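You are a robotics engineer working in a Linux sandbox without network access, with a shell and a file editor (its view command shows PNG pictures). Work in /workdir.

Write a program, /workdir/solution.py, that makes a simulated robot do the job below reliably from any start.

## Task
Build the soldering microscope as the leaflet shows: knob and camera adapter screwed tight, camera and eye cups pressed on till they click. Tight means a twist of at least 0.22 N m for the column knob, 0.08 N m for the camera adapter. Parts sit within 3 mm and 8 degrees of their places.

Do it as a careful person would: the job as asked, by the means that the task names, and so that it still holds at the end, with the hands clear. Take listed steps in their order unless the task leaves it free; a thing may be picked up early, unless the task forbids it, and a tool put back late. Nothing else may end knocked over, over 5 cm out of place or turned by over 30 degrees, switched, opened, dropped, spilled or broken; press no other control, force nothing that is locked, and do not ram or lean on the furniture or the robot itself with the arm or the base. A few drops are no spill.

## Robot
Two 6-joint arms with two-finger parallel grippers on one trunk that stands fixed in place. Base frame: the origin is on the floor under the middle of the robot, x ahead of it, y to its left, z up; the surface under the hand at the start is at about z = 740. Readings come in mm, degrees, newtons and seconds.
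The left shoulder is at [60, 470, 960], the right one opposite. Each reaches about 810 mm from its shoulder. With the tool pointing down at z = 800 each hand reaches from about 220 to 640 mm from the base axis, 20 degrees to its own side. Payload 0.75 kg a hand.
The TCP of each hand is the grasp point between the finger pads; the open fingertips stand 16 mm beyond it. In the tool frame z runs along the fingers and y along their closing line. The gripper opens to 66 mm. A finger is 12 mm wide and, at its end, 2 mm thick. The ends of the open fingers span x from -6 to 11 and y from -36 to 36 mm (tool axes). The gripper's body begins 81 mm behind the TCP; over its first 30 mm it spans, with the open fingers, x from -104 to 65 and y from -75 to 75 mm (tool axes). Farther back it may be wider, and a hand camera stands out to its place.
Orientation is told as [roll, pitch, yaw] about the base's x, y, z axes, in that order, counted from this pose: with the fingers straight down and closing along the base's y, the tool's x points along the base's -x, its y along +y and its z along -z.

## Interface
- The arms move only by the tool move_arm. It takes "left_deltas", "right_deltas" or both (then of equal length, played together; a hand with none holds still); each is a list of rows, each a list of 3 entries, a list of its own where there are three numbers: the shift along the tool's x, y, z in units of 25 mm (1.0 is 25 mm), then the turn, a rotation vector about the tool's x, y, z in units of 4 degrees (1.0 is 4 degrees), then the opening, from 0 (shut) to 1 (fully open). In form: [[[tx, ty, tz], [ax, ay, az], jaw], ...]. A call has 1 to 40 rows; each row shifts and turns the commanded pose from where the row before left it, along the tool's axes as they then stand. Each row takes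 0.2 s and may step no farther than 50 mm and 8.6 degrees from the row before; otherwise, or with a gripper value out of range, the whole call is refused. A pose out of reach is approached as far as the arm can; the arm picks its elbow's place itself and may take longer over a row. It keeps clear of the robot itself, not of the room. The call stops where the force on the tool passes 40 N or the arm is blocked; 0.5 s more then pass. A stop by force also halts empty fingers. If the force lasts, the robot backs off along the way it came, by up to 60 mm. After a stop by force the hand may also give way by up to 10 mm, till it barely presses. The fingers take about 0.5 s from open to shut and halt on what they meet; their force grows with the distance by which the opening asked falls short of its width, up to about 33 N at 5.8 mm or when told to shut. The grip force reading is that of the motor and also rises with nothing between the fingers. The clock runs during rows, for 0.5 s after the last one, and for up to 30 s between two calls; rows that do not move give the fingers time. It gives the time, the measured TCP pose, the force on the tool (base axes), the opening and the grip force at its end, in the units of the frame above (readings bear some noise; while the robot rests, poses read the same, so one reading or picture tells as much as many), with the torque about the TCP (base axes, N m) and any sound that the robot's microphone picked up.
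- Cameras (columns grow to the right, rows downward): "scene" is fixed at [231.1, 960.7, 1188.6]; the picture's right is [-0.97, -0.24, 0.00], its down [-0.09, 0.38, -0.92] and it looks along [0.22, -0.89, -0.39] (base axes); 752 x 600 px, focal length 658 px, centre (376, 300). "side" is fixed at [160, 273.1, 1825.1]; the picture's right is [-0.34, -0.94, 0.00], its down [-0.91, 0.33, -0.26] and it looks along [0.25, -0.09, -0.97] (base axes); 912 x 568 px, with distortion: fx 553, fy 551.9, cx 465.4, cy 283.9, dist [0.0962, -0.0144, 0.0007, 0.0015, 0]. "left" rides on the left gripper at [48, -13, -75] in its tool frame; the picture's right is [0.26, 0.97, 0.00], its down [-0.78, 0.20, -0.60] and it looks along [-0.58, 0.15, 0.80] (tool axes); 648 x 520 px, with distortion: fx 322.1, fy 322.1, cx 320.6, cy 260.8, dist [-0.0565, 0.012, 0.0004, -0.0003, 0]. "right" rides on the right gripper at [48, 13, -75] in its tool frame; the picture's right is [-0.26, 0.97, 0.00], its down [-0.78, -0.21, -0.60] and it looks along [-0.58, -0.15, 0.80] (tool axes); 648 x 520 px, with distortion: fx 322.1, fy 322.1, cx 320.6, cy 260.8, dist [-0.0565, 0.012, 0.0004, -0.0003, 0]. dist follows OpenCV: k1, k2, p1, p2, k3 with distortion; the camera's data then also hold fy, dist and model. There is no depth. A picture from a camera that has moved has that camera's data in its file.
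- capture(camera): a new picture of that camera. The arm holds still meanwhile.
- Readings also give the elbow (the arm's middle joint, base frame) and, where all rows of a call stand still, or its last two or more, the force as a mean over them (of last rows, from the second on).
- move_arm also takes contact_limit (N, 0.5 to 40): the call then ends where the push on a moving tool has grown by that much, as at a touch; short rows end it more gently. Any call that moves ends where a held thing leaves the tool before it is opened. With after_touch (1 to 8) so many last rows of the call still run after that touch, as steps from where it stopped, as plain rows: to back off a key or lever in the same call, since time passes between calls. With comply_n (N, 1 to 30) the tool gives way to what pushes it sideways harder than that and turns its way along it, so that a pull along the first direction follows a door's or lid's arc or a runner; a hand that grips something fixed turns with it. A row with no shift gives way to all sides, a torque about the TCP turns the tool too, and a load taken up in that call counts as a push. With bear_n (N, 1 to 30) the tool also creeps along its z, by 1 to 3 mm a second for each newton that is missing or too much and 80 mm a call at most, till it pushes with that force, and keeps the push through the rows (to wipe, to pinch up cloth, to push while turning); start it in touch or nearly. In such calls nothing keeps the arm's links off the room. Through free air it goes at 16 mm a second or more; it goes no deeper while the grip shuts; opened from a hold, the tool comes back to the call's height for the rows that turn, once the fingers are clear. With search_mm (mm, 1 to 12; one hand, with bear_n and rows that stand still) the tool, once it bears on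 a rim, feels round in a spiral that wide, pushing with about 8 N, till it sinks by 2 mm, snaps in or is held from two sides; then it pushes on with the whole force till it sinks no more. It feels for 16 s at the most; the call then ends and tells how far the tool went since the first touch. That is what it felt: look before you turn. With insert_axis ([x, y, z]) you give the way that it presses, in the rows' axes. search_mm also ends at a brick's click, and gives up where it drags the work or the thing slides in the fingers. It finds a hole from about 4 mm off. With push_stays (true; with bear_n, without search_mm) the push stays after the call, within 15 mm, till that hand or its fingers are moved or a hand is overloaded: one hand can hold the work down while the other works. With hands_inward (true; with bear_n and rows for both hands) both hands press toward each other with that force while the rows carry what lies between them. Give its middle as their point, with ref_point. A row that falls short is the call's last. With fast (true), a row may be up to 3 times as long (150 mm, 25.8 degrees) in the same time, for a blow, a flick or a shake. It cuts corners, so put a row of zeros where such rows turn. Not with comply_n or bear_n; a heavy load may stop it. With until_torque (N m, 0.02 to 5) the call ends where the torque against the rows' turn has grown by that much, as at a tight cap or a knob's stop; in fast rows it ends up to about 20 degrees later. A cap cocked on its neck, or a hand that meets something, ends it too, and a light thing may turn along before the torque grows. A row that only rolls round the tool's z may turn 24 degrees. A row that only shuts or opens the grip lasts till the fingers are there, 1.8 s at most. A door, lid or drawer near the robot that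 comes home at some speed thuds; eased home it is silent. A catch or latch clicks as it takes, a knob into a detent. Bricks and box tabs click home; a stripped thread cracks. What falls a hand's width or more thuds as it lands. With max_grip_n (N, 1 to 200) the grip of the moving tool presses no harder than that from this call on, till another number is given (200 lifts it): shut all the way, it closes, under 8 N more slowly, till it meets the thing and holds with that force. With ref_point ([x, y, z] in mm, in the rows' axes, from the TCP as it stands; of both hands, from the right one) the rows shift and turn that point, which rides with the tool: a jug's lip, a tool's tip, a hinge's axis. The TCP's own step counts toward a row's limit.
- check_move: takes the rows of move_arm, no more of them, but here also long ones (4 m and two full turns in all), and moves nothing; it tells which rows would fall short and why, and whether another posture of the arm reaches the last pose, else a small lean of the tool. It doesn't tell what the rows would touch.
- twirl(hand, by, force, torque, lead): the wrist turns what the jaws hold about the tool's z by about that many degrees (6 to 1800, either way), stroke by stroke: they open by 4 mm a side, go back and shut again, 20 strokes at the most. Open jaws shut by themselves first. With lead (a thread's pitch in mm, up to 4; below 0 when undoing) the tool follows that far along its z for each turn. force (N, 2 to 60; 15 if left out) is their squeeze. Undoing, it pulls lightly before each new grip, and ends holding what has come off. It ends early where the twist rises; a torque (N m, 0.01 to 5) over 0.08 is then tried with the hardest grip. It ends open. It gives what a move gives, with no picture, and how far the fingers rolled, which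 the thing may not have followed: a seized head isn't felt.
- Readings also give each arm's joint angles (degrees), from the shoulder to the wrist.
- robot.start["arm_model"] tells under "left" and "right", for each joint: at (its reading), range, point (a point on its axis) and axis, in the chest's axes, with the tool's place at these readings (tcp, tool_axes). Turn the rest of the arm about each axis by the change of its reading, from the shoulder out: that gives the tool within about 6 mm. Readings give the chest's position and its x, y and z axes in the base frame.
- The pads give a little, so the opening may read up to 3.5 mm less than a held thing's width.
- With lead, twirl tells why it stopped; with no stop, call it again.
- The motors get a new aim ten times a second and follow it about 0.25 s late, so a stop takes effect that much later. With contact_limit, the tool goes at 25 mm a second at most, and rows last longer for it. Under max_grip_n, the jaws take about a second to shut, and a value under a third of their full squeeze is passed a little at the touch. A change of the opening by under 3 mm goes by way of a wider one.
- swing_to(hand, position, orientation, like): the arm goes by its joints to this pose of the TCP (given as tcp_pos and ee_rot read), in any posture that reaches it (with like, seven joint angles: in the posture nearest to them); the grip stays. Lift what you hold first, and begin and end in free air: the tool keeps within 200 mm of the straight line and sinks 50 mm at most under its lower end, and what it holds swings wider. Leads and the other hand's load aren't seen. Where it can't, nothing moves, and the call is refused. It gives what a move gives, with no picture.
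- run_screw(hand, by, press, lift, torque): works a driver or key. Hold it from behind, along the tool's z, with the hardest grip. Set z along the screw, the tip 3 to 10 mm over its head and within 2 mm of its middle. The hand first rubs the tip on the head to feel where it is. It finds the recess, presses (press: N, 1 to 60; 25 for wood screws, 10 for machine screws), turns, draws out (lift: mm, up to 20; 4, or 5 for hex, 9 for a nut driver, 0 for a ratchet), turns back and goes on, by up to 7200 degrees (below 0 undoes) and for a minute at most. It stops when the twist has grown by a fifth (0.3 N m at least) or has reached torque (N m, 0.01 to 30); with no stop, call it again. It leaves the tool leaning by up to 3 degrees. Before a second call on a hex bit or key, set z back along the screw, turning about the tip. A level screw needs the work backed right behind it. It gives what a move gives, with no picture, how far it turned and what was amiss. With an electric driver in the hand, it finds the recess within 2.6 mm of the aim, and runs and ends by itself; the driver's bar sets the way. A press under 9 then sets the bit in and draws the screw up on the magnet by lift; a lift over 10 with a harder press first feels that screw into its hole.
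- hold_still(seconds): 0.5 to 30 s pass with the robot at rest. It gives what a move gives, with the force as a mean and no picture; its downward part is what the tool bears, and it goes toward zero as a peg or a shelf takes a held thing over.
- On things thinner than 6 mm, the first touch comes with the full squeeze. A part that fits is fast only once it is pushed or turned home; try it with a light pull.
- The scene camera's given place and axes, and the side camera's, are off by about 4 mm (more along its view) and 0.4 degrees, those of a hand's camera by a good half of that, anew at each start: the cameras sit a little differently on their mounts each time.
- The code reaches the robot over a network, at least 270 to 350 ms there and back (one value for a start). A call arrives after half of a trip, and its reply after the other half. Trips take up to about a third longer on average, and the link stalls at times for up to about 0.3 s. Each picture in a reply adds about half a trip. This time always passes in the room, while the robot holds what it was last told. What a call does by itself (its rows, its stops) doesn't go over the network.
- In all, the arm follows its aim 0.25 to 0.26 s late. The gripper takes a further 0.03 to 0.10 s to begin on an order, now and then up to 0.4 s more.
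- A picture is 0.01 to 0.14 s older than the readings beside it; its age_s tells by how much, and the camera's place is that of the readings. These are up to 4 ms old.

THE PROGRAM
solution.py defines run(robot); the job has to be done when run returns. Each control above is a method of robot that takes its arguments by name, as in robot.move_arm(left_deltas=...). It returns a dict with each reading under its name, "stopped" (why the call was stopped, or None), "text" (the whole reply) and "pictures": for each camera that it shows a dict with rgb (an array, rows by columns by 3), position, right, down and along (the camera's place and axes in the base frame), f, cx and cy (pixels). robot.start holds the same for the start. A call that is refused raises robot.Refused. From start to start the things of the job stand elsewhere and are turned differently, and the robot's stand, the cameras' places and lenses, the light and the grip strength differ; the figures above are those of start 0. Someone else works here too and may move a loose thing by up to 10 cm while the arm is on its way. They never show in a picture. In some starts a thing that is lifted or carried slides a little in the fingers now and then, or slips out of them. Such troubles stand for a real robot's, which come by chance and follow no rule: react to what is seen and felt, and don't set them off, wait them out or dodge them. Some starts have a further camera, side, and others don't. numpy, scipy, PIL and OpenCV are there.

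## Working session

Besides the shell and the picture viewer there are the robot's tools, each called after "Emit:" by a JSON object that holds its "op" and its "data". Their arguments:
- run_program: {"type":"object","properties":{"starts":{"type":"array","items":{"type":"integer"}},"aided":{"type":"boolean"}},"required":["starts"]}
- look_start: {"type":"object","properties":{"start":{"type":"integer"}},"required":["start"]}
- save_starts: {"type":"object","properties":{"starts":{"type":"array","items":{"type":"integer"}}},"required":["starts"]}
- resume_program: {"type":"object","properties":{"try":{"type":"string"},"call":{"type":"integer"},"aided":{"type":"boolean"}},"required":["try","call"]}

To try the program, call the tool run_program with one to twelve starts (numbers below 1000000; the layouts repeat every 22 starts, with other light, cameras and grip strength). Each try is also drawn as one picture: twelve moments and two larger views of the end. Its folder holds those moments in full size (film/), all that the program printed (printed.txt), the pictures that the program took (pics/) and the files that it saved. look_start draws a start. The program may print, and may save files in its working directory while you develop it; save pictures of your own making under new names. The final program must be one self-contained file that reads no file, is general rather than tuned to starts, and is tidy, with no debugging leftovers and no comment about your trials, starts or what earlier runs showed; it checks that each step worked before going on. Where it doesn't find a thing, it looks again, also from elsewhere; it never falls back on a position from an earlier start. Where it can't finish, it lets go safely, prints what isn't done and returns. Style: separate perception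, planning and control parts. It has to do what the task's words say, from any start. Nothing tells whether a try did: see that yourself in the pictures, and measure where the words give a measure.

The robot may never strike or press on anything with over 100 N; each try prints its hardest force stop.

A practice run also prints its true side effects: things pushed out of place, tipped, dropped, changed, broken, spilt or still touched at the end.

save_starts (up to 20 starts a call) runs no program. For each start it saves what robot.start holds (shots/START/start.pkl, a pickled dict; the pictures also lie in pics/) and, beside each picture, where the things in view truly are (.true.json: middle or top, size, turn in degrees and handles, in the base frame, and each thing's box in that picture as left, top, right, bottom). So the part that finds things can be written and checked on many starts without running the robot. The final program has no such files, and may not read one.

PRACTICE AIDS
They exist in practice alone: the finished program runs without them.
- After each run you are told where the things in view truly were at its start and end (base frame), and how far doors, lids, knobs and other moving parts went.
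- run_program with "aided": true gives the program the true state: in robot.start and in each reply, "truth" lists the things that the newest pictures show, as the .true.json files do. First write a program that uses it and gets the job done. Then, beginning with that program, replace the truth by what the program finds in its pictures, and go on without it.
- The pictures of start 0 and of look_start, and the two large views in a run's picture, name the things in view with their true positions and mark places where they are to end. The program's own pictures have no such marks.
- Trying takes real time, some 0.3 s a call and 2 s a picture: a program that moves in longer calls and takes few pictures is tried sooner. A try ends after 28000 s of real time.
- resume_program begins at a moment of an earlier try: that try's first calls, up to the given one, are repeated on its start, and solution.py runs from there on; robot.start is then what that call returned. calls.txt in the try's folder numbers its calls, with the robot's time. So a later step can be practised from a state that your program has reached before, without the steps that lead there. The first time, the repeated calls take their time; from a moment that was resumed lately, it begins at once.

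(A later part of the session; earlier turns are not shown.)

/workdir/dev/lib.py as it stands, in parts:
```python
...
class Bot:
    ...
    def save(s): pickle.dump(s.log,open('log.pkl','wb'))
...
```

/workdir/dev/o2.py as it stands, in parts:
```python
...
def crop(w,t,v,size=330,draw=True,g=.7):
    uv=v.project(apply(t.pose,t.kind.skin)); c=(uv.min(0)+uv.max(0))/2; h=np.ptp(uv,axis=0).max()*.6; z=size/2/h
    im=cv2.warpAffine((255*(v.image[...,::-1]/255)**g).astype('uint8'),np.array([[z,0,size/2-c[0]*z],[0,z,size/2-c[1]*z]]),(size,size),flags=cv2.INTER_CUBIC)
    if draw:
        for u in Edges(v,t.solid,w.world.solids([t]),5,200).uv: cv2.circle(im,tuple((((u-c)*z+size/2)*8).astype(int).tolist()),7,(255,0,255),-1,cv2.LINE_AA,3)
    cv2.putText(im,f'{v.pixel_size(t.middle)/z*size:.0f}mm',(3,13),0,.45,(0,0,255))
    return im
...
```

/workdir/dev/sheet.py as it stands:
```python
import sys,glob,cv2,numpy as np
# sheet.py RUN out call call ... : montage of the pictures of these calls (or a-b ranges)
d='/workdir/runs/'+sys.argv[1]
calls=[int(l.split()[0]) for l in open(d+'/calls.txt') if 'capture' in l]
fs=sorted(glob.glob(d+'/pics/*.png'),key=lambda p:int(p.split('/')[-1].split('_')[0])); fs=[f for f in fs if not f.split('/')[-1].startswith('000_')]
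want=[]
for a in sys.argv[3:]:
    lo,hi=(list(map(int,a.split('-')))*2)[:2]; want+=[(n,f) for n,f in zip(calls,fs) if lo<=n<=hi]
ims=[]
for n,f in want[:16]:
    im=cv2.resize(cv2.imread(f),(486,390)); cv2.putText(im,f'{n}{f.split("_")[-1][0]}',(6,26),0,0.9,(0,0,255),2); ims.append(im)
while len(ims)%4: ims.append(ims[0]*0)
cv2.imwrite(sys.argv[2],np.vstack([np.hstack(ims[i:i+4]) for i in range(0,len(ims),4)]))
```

View /tmp/a.png

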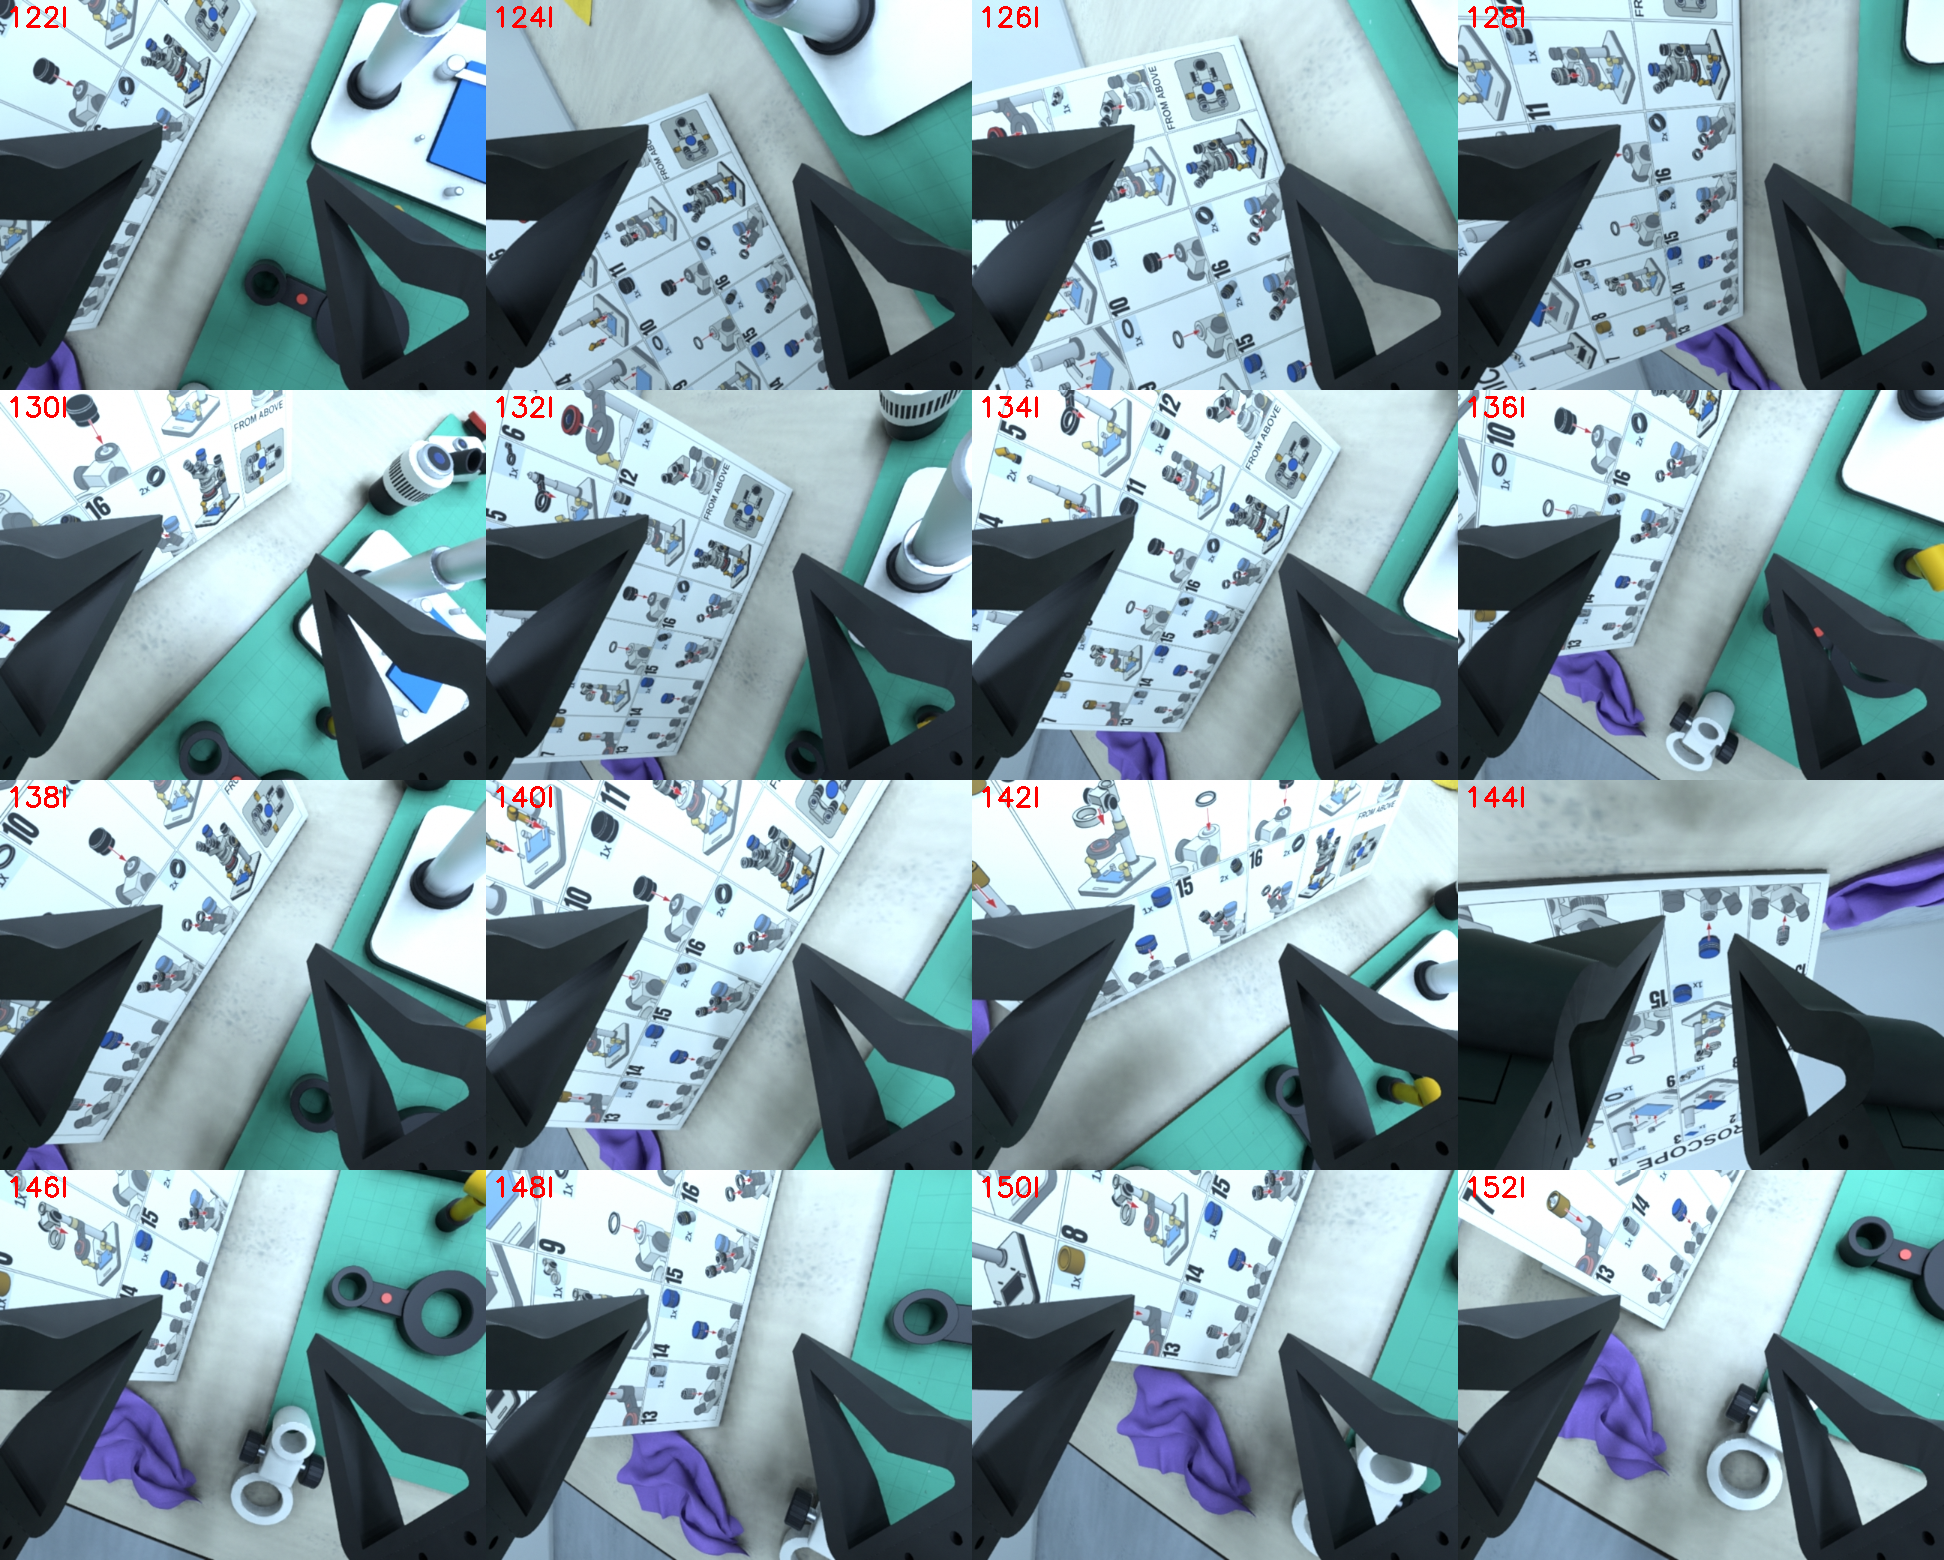

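View /tmp/b.png

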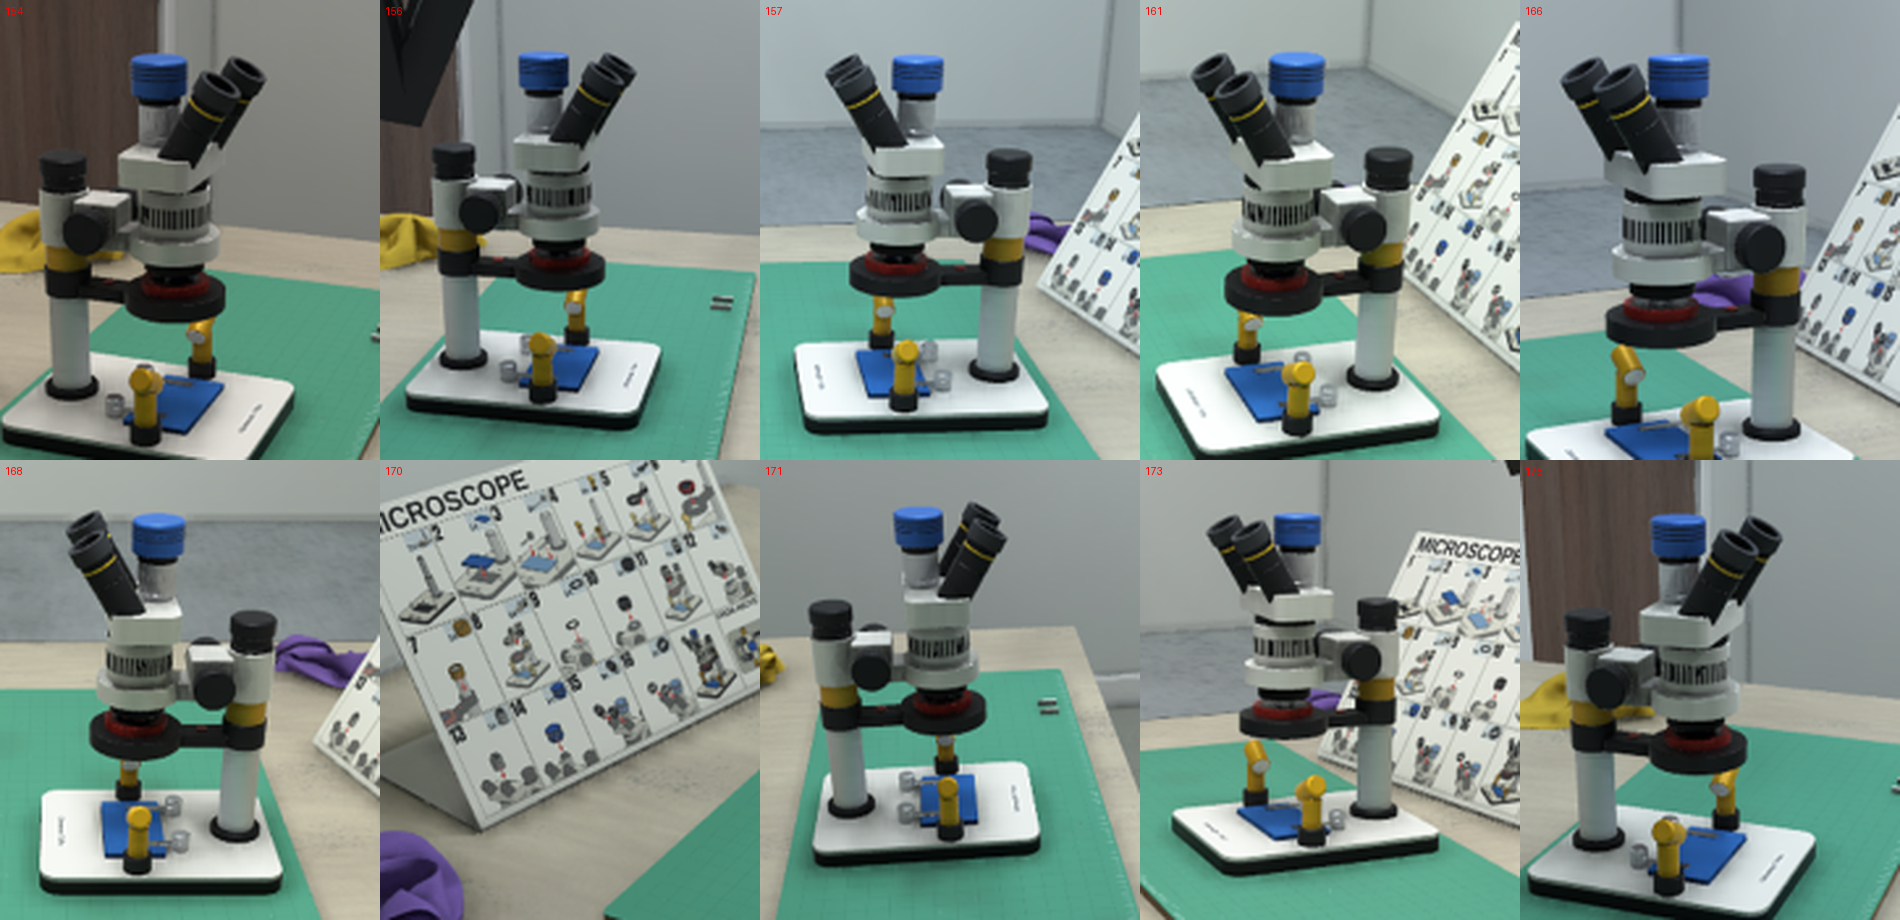

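View /tmp/c.png

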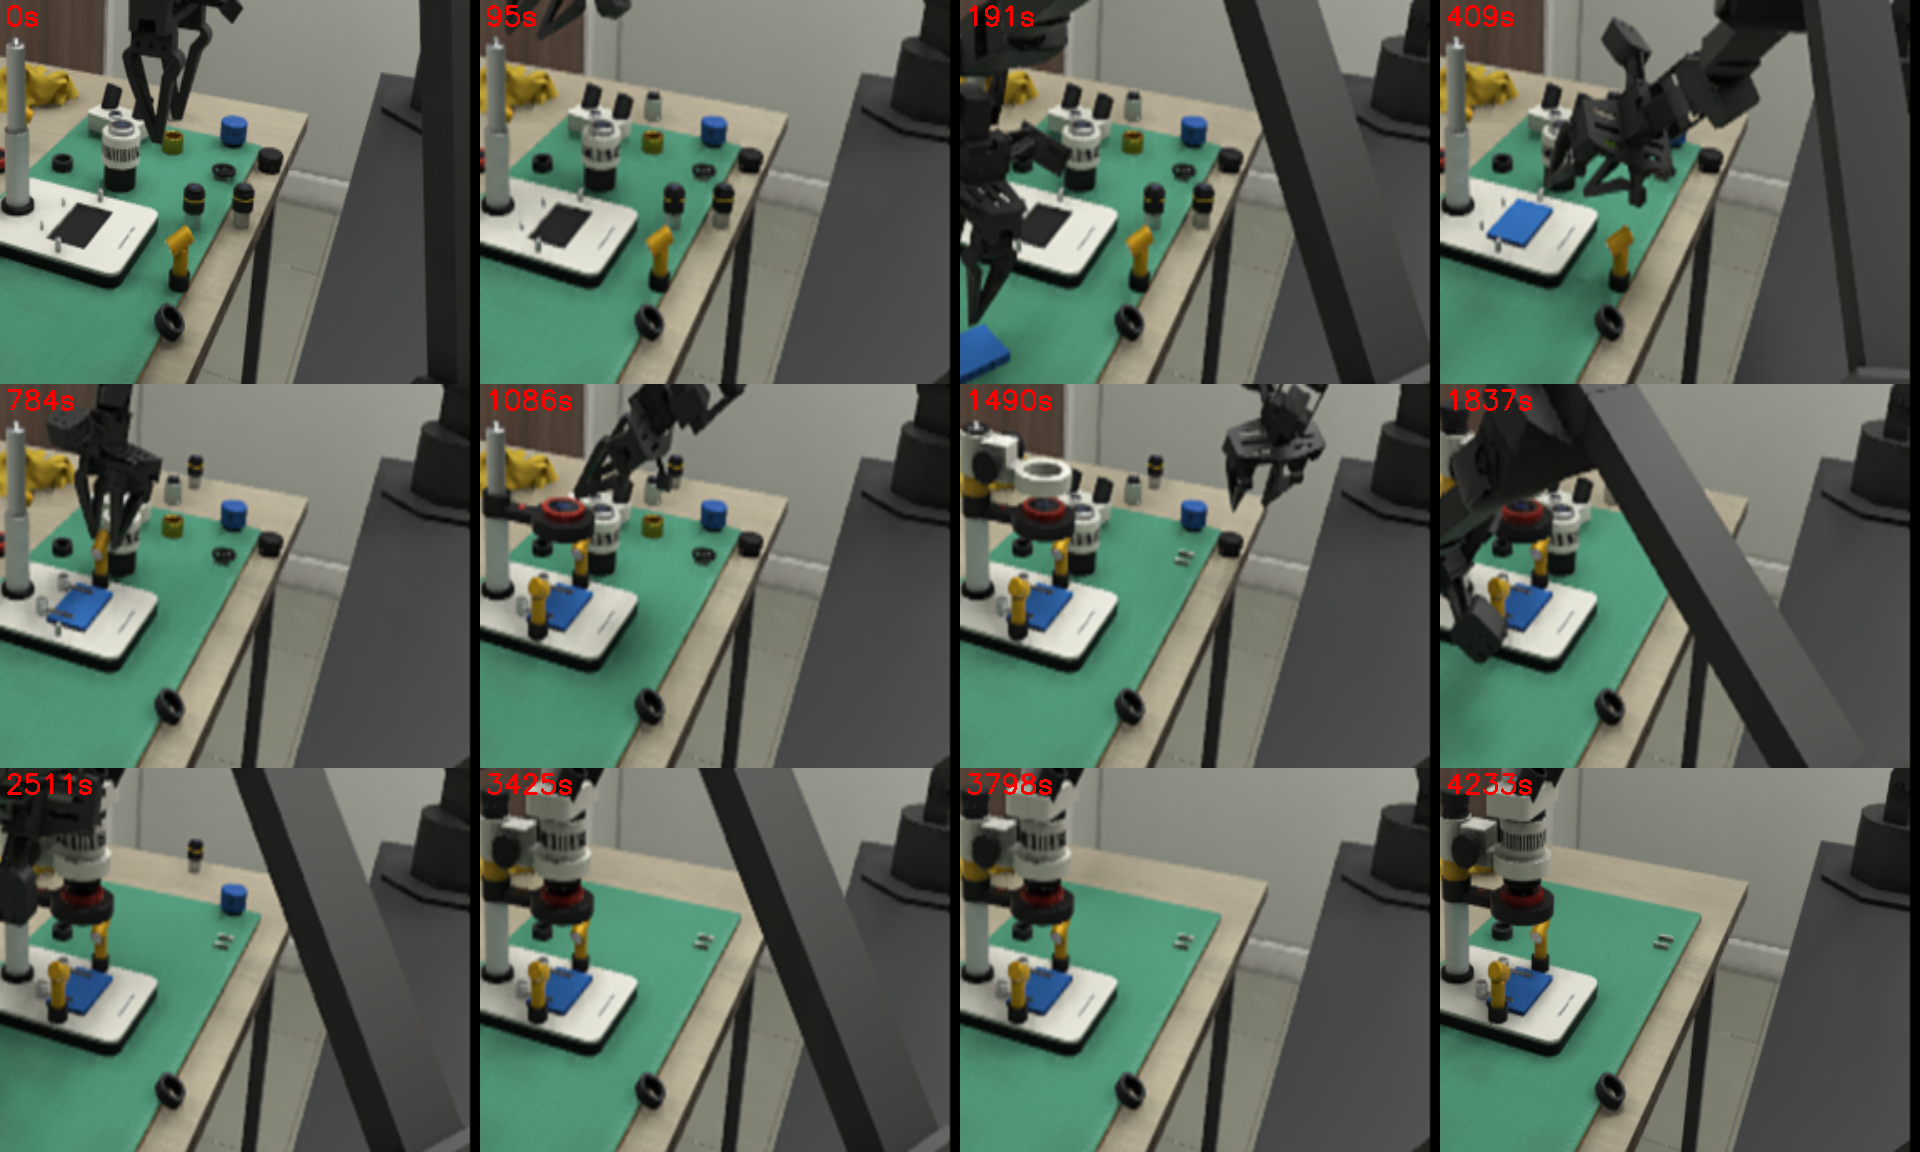

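```bash
cd /workdir && awk '$2>330 && $2<600 && /capture/ {printf "%s(%s) ", $1, $2}' runs/034_start158/calls.txt; echo; lo=$(awk '$2>350 {print $1; exit}' runs/034_start158/calls.txt); python3 dev/sheet.py 034_start158 /tmp/a.png $lo-$((lo+80)); sed -n 240,300p src/f_grasps.py; python3 - <<'E'
from PIL import Image
import glob
im=Image.open(sorted(glob.glob('/workdir/runs/034_start170/film/*'))[-1]); print(im.size); im.crop((250,100,600,450)).resize((800,800),Image.LANCZOS).save('/tmp/b.png')
E
```

```text
121(336.6) 124(344.4) 128(354.1) 130(363.3) 133(375.2) 134(375.7) 136(380.7) 137(381.2) 139(386.1) 140(386.6) 144(394.4) 145(395.0) 148(413.4) 151(422.1) 155(431.2) 158(444.0) 165(458.7) 168(474.6) 170(481.3) 172(485.3) 174(489.5) 176(494.1) 178(504.9) 181(514.0) 185(523.6) 188(538.5) 191(549.8) 192(550.4) 194(555.6) 195(556.2) 197(561.2) 198(561.8) 203(571.3) 204(571.8) 207(587.9) 210(595.2) 


class Bench:
    """The free ground round the stand, on a grid in the mat's frame."""

    CELL = 8.0

    def __init__(self, world, without):
        self.mat = world.mat.pose
        x, y = np.meshgrid(np.arange(BENCH_X[0] + 6, 200, self.CELL), np.arange(-BENCH_Y + 25, BENCH_Y - 25, self.CELL), indexing="ij")
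        self.spots = np.stack([x, y, ground_height(x, y)], -1)
        places = apply(self.mat, self.spots + 5 * UP)
        others = [t.solid for t in world.things() if t not in (*without, world.mat)] + world.clutter
        self.room = Solid.union(others).distance(places.reshape(-1, 3), 50.0).reshape(x.shape).astype(np.float32)
        self.room[(self.spots[..., 2] >= BASE_TOP) | (cv2.morphologyEx(self.spots[..., 2], cv2.MORPH_GRADIENT, np.ones((3, 3))) > 0)] = 0
        left, right = (np.linalg.norm((places - shoulder(hand))[..., :2], axis=-1) for hand in HANDS)
        self.zones = np.maximum(left, right) / 50, np.abs(left - 470) / 120, np.abs(right - 470) / 120
        self.middle = places.reshape(-1, 3)[self.zones[0].argmin()] + (70, 0, 0)

    def places(self, kind, axes, counts):
        """Poses of a part, turned by `axes`, on level ground: so many within reach of both hands, of the left and of the right."""
        skin = (kind.skin - kind.middle) @ axes.T
        half = math.ceil(kind.radius / self.CELL)
        footprint = np.zeros((2 * half + 1,) * 2, np.uint8)
        cv2.fillConvexPoly(footprint, cv2.convexHull(np.rint(skin[:, 1::-1] / self.CELL + half).astype(np.int32)), 1)
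        room = cv2.erode(self.room, footprint, borderValue=0)
        for zone, count in zip(self.zones, counts):
            costs = np.where(room > 9, zone - room / 22, np.inf)
            for _ in range(count):
                if np.isfinite(costs.min()):
                    spot = self.spots.reshape(-1, 3)[costs.argmin()]
                    costs[np.linalg.norm(self.spots - spot, axis=-1) < 45] = np.inf
                    yield self.mat @ pose(spot - skin[:, 2].min() * UP - axes @ kind.middle, axes)


class Planner:
    """Finds the carries that take a part to its seat, if need be by way of free places on the bench."""

    REGRASP, GOOD_ENOUGH, TOLERABLE = 3.0, 4.0, 11.0
    LIFTS = (0 * UP, 50 * UP)

    def __init__(self, world, calibrations, thing, ignored=(), further=()):
        self.world, self.calibrations, self.thing, self.kind = world, calibrations, thing, thing.kind
        self.grips, self.without = grips_of(thing.kind), [thing, *ignored]
        self.field, self.brush = world.field(self.without, further), 0 * UP

    def bench(self):
        return Bench(self.world, self.without)

    @property
    def other_rests(self):
        """Besides upright, the rests that are most like how the part lies, and on a side rather than upside down."""
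        rests = [] if self.kind.reversible else self.kind.rests[1:]
        return sorted(rests, key=lambda rest: norm(rest[2] - self.thing.pose[2, :3]) + 3 * abs(rest[2, 2]))[:2]

    def rate(self, site, rises=LIFTS, wanted=True, strokes=False):
        """Rates the grips at a site; the part also has to be in reach when shifted by each of `rises`."""
        grips, frames = self.grips, site.pose @ site.likenesses
        weight = self.kind.weight * (not self.thing.seated)
        twists = np.abs(frames[:, 2, :3] @ grips.levers.T) * weight / GRIP_TWIST
(640, 400)
```

View /tmp/a.png

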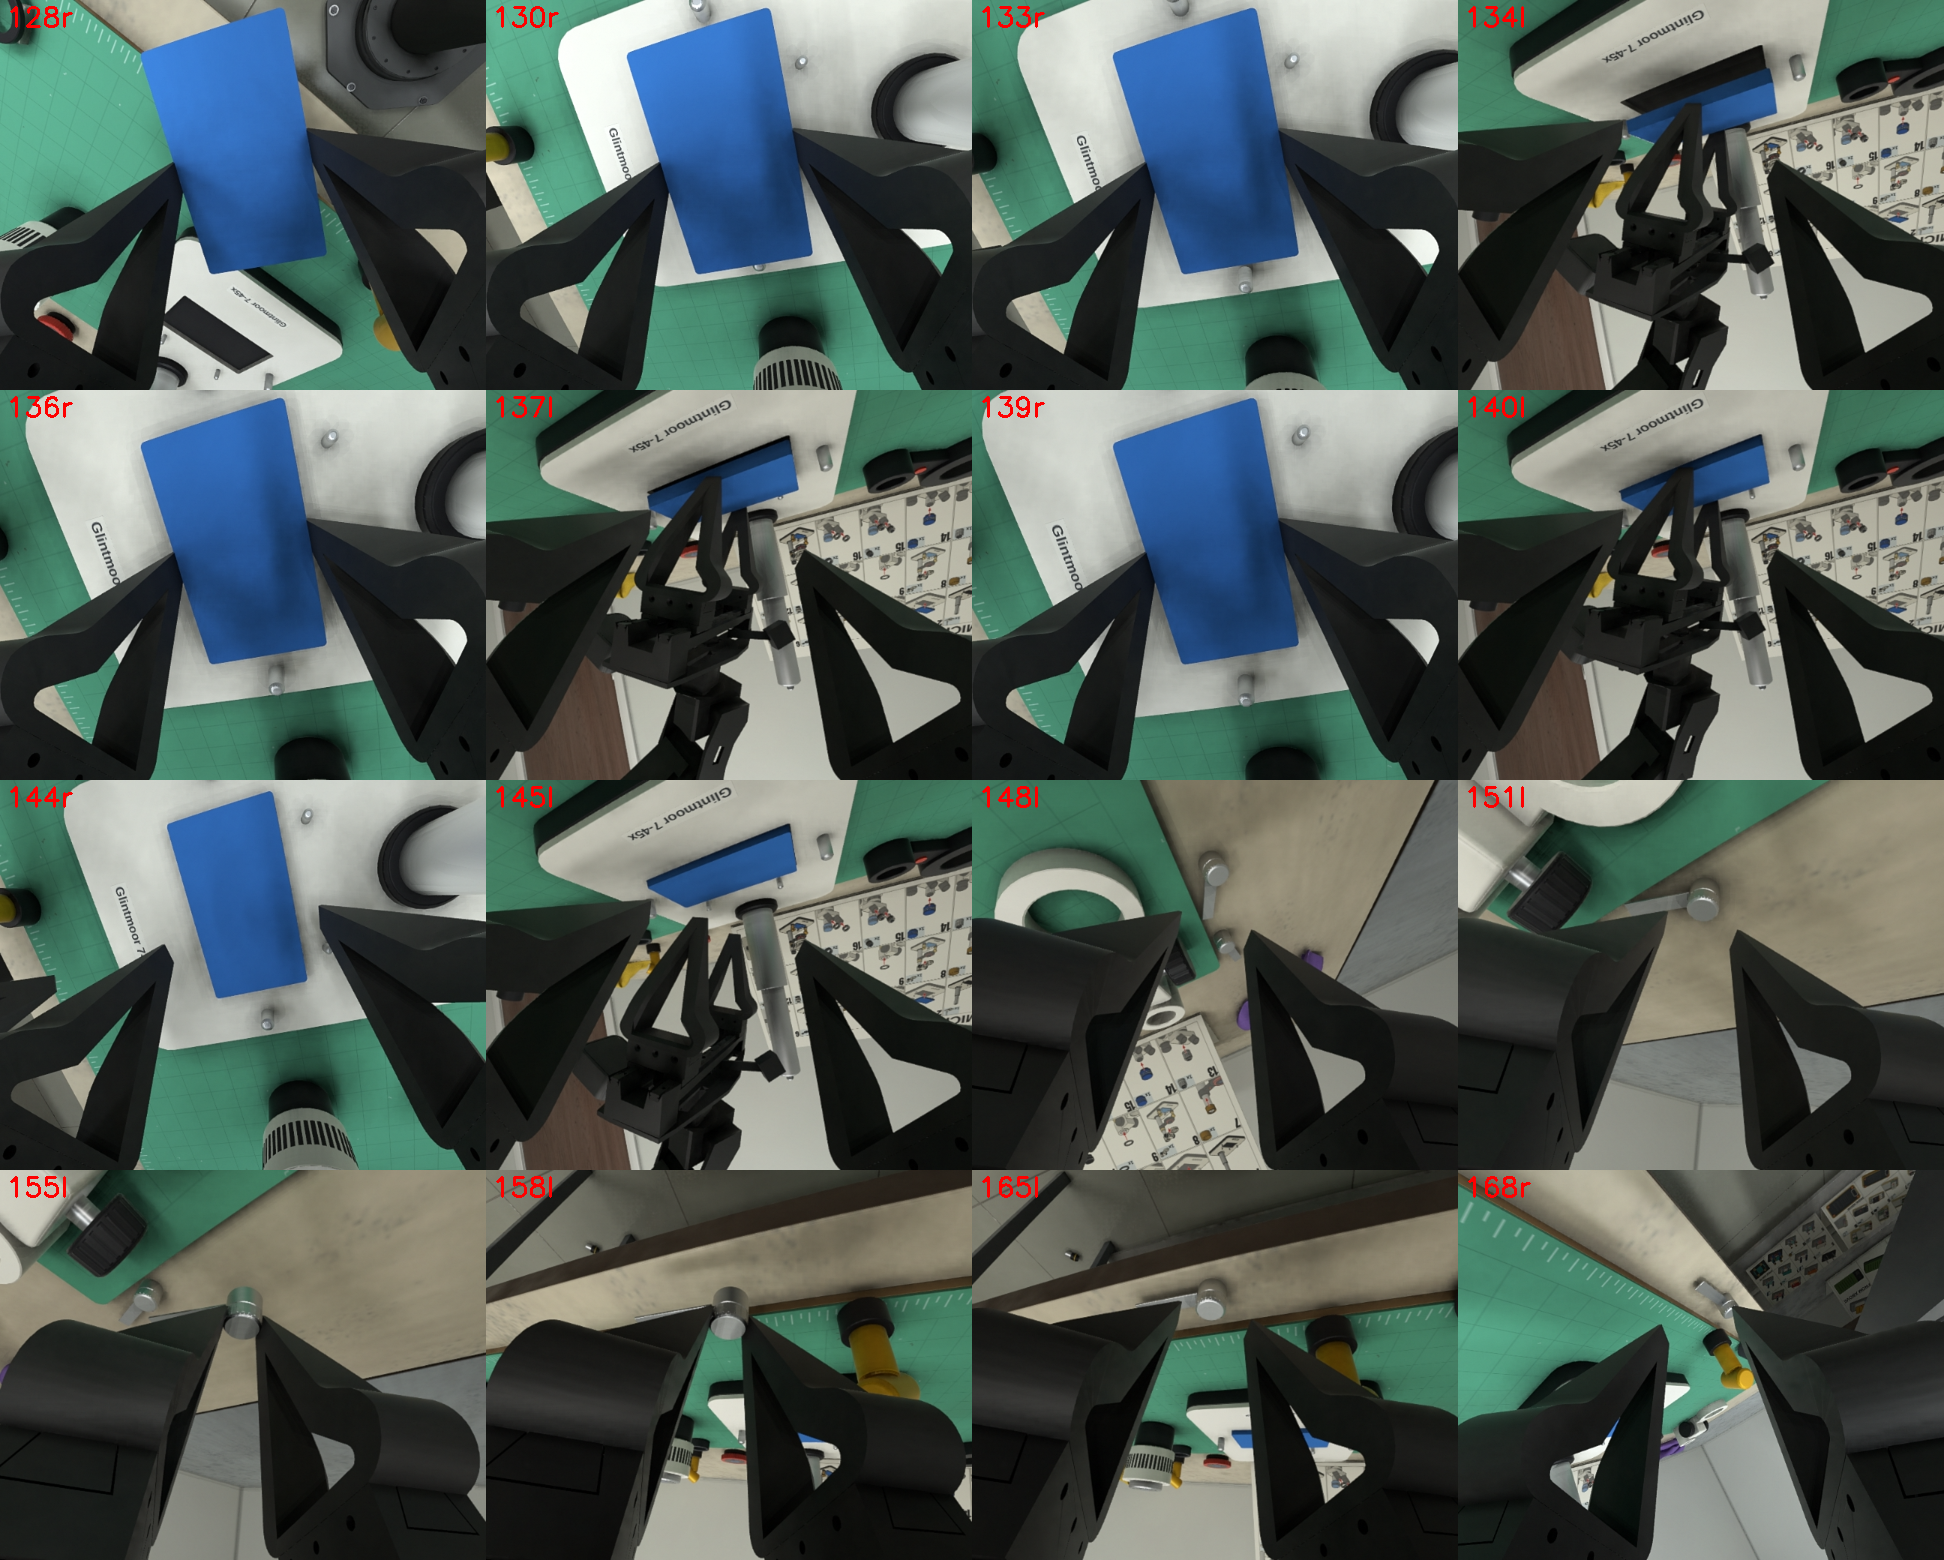

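View /tmp/b.png

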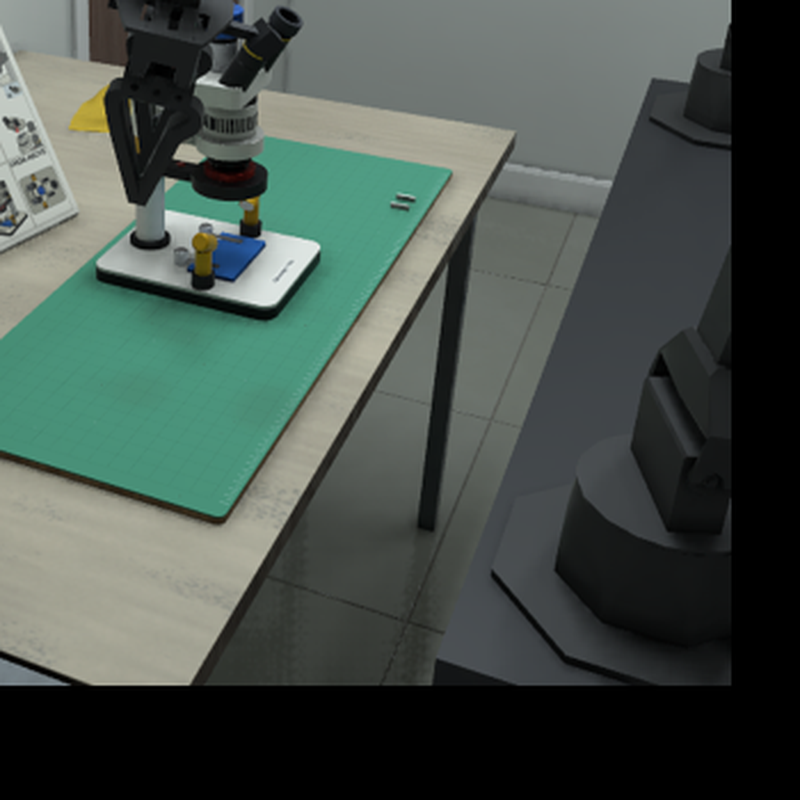

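```bash
cd /workdir && awk '$2>140 && $2<345 && /capture/ {printf "%s(%s) ", $1, $2}' runs/034_start158/calls.txt; echo; python3 dev/sheet.py 034_start158 /tmp/a.png 66-122; python3 dev/sheet.py 034_start170 /tmp/b.png 1040-1055; grep -n "def make_way" -A28 src/f_grasps.py; grep -n "def put_away" -A22 src/f_grasps.py
```

```text
61(165.1) 64(174.3) 68(183.4) 73(198.2) 75(201.6) 77(205.6) 79(209.6) 81(218.3) 84(226.0) 89(238.7) 96(267.1) 98(270.7) 100(274.0) 102(278.2) 104(288.9) 107(297.2) 111(306.9) 114(319.5) 119(329.0) 121(336.6) 124(344.4) 
376:    def make_way(self, step, carry):
377-        """The move that `carry` gets from a planner or, where that needs more room, one that takes a loose part out of its way."""
378-        points = np.array([self.thing.middle, self.bench.middle, step.goal(self.world)[:3, 3]])
379-        others = [t for t in self.world.loose() if t is not self.thing]
380-        others.sort(key=lambda t: t.solid.distance(points, 999).min())
381-        for count in range(min(len(others), 8) + 1):
382-            move = carry(Planner(self.world, self.calibrations, self.thing, others[:count]))
383-            if move is not None:
384-                moves = (Planner(self.world, self.calibrations, t).set_aside(points) for t in others[count - 1::-1])
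385-                return next(filter(None, moves), None) if count else move
386-        return None
387-
388-    def set_aside(self, points):
389-        """A carry to a place well away from some points, best on the side of the hand that is nearer the stand."""
390-        source = self.source(self.LIFTS[1])
391-        far = np.array([[norm(self.world.stand.middle - shoulder(hand)) / 100] for hand in HANDS])
392-        stops = self.stops(self.kind.rests[:1] + self.other_rests[:1], np.isfinite(source.costs).any(0))
393-        options = [(site, site.costs + site.cost + far) for site in stops if np.linalg.norm(points - site.pose[:3, 3], axis=1).min() > 150]
394-        return self.best_carry(source, options, self.LIFTS[1])[1]
395-
396-    def put_away(self, hand, place, opening):
397-        """A pose on the bench at which a hand can leave the part, which it holds at a place in its tool frame."""
398-        self.grips = Grips(inverse(place)[None], opening)
399-        hand, as_held = HANDS.index(hand), self.thing.pose[:3, :3]
400-        for rests, leeway in ((self.kind.rests[:1] + self.other_rests, 5.0), (self.kind.rests[:1] + [as_held], 18.0)):
401-            site = min(self.stops(rests, leeway=leeway), key=lambda site: site.cost + site.costs[hand, 0], default=None)
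402-            if site is not None and np.isfinite(site.costs[hand, 0]):
403-                return shifted(site.pose @ site.likenesses[site.choice[hand, 0]], (leeway - 5.0) * UP)
404-        raise Setback(f"there is no room to put the {self.kind.name} down")
396:    def put_away(self, hand, place, opening):
397-        """A pose on the bench at which a hand can leave the part, which it holds at a place in its tool frame."""
398-        self.grips = Grips(inverse(place)[None], opening)
399-        hand, as_held = HANDS.index(hand), self.thing.pose[:3, :3]
400-        for rests, leeway in ((self.kind.rests[:1] + self.other_rests, 5.0), (self.kind.rests[:1] + [as_held], 18.0)):
401-            site = min(self.stops(rests, leeway=leeway), key=lambda site: site.cost + site.costs[hand, 0], default=None)
402-            if site is not None and np.isfinite(site.costs[hand, 0]):
403-                return shifted(site.pose @ site.likenesses[site.choice[hand, 0]], (leeway - 5.0) * UP)
404-        raise Setback(f"there is no room to put the {self.kind.name} down")
405-
406-    def in_place(self, hands, strokes=False):
407-        """The best grip, by one of some hands, of the part where it is seated; None if there is none."""
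408-        site = self.source(0 * UP, strokes)
409-        return self.best_carry(site, [(site, [[0 if hand in hands else np.inf] for hand in HANDS])], 0 * UP)[1]
410-
411-    def poke(self, turn):
412-        """The best pose of shut fingers to turn the seated part one way, with the way back as its lift; None if there is none."""
413-        self.field, options = self.field.plus(self.thing.solid), []
414-        for point, way in np.array(POKES[self.kind]) * [1, np.sign(turn), 1]:
415-            self.grips, away = pokes_at(point, way), -self.thing.pose[:3, :3] @ way
416-            site = self.rate(Site(self.kind, self.thing.pose, leeway=4 * away), (0 * UP, 35 * away))
417-            options.append(self.best_carry(site, [(site, 0.0)], away))
418-        return min(options, key=lambda option: option[0])[1]
```

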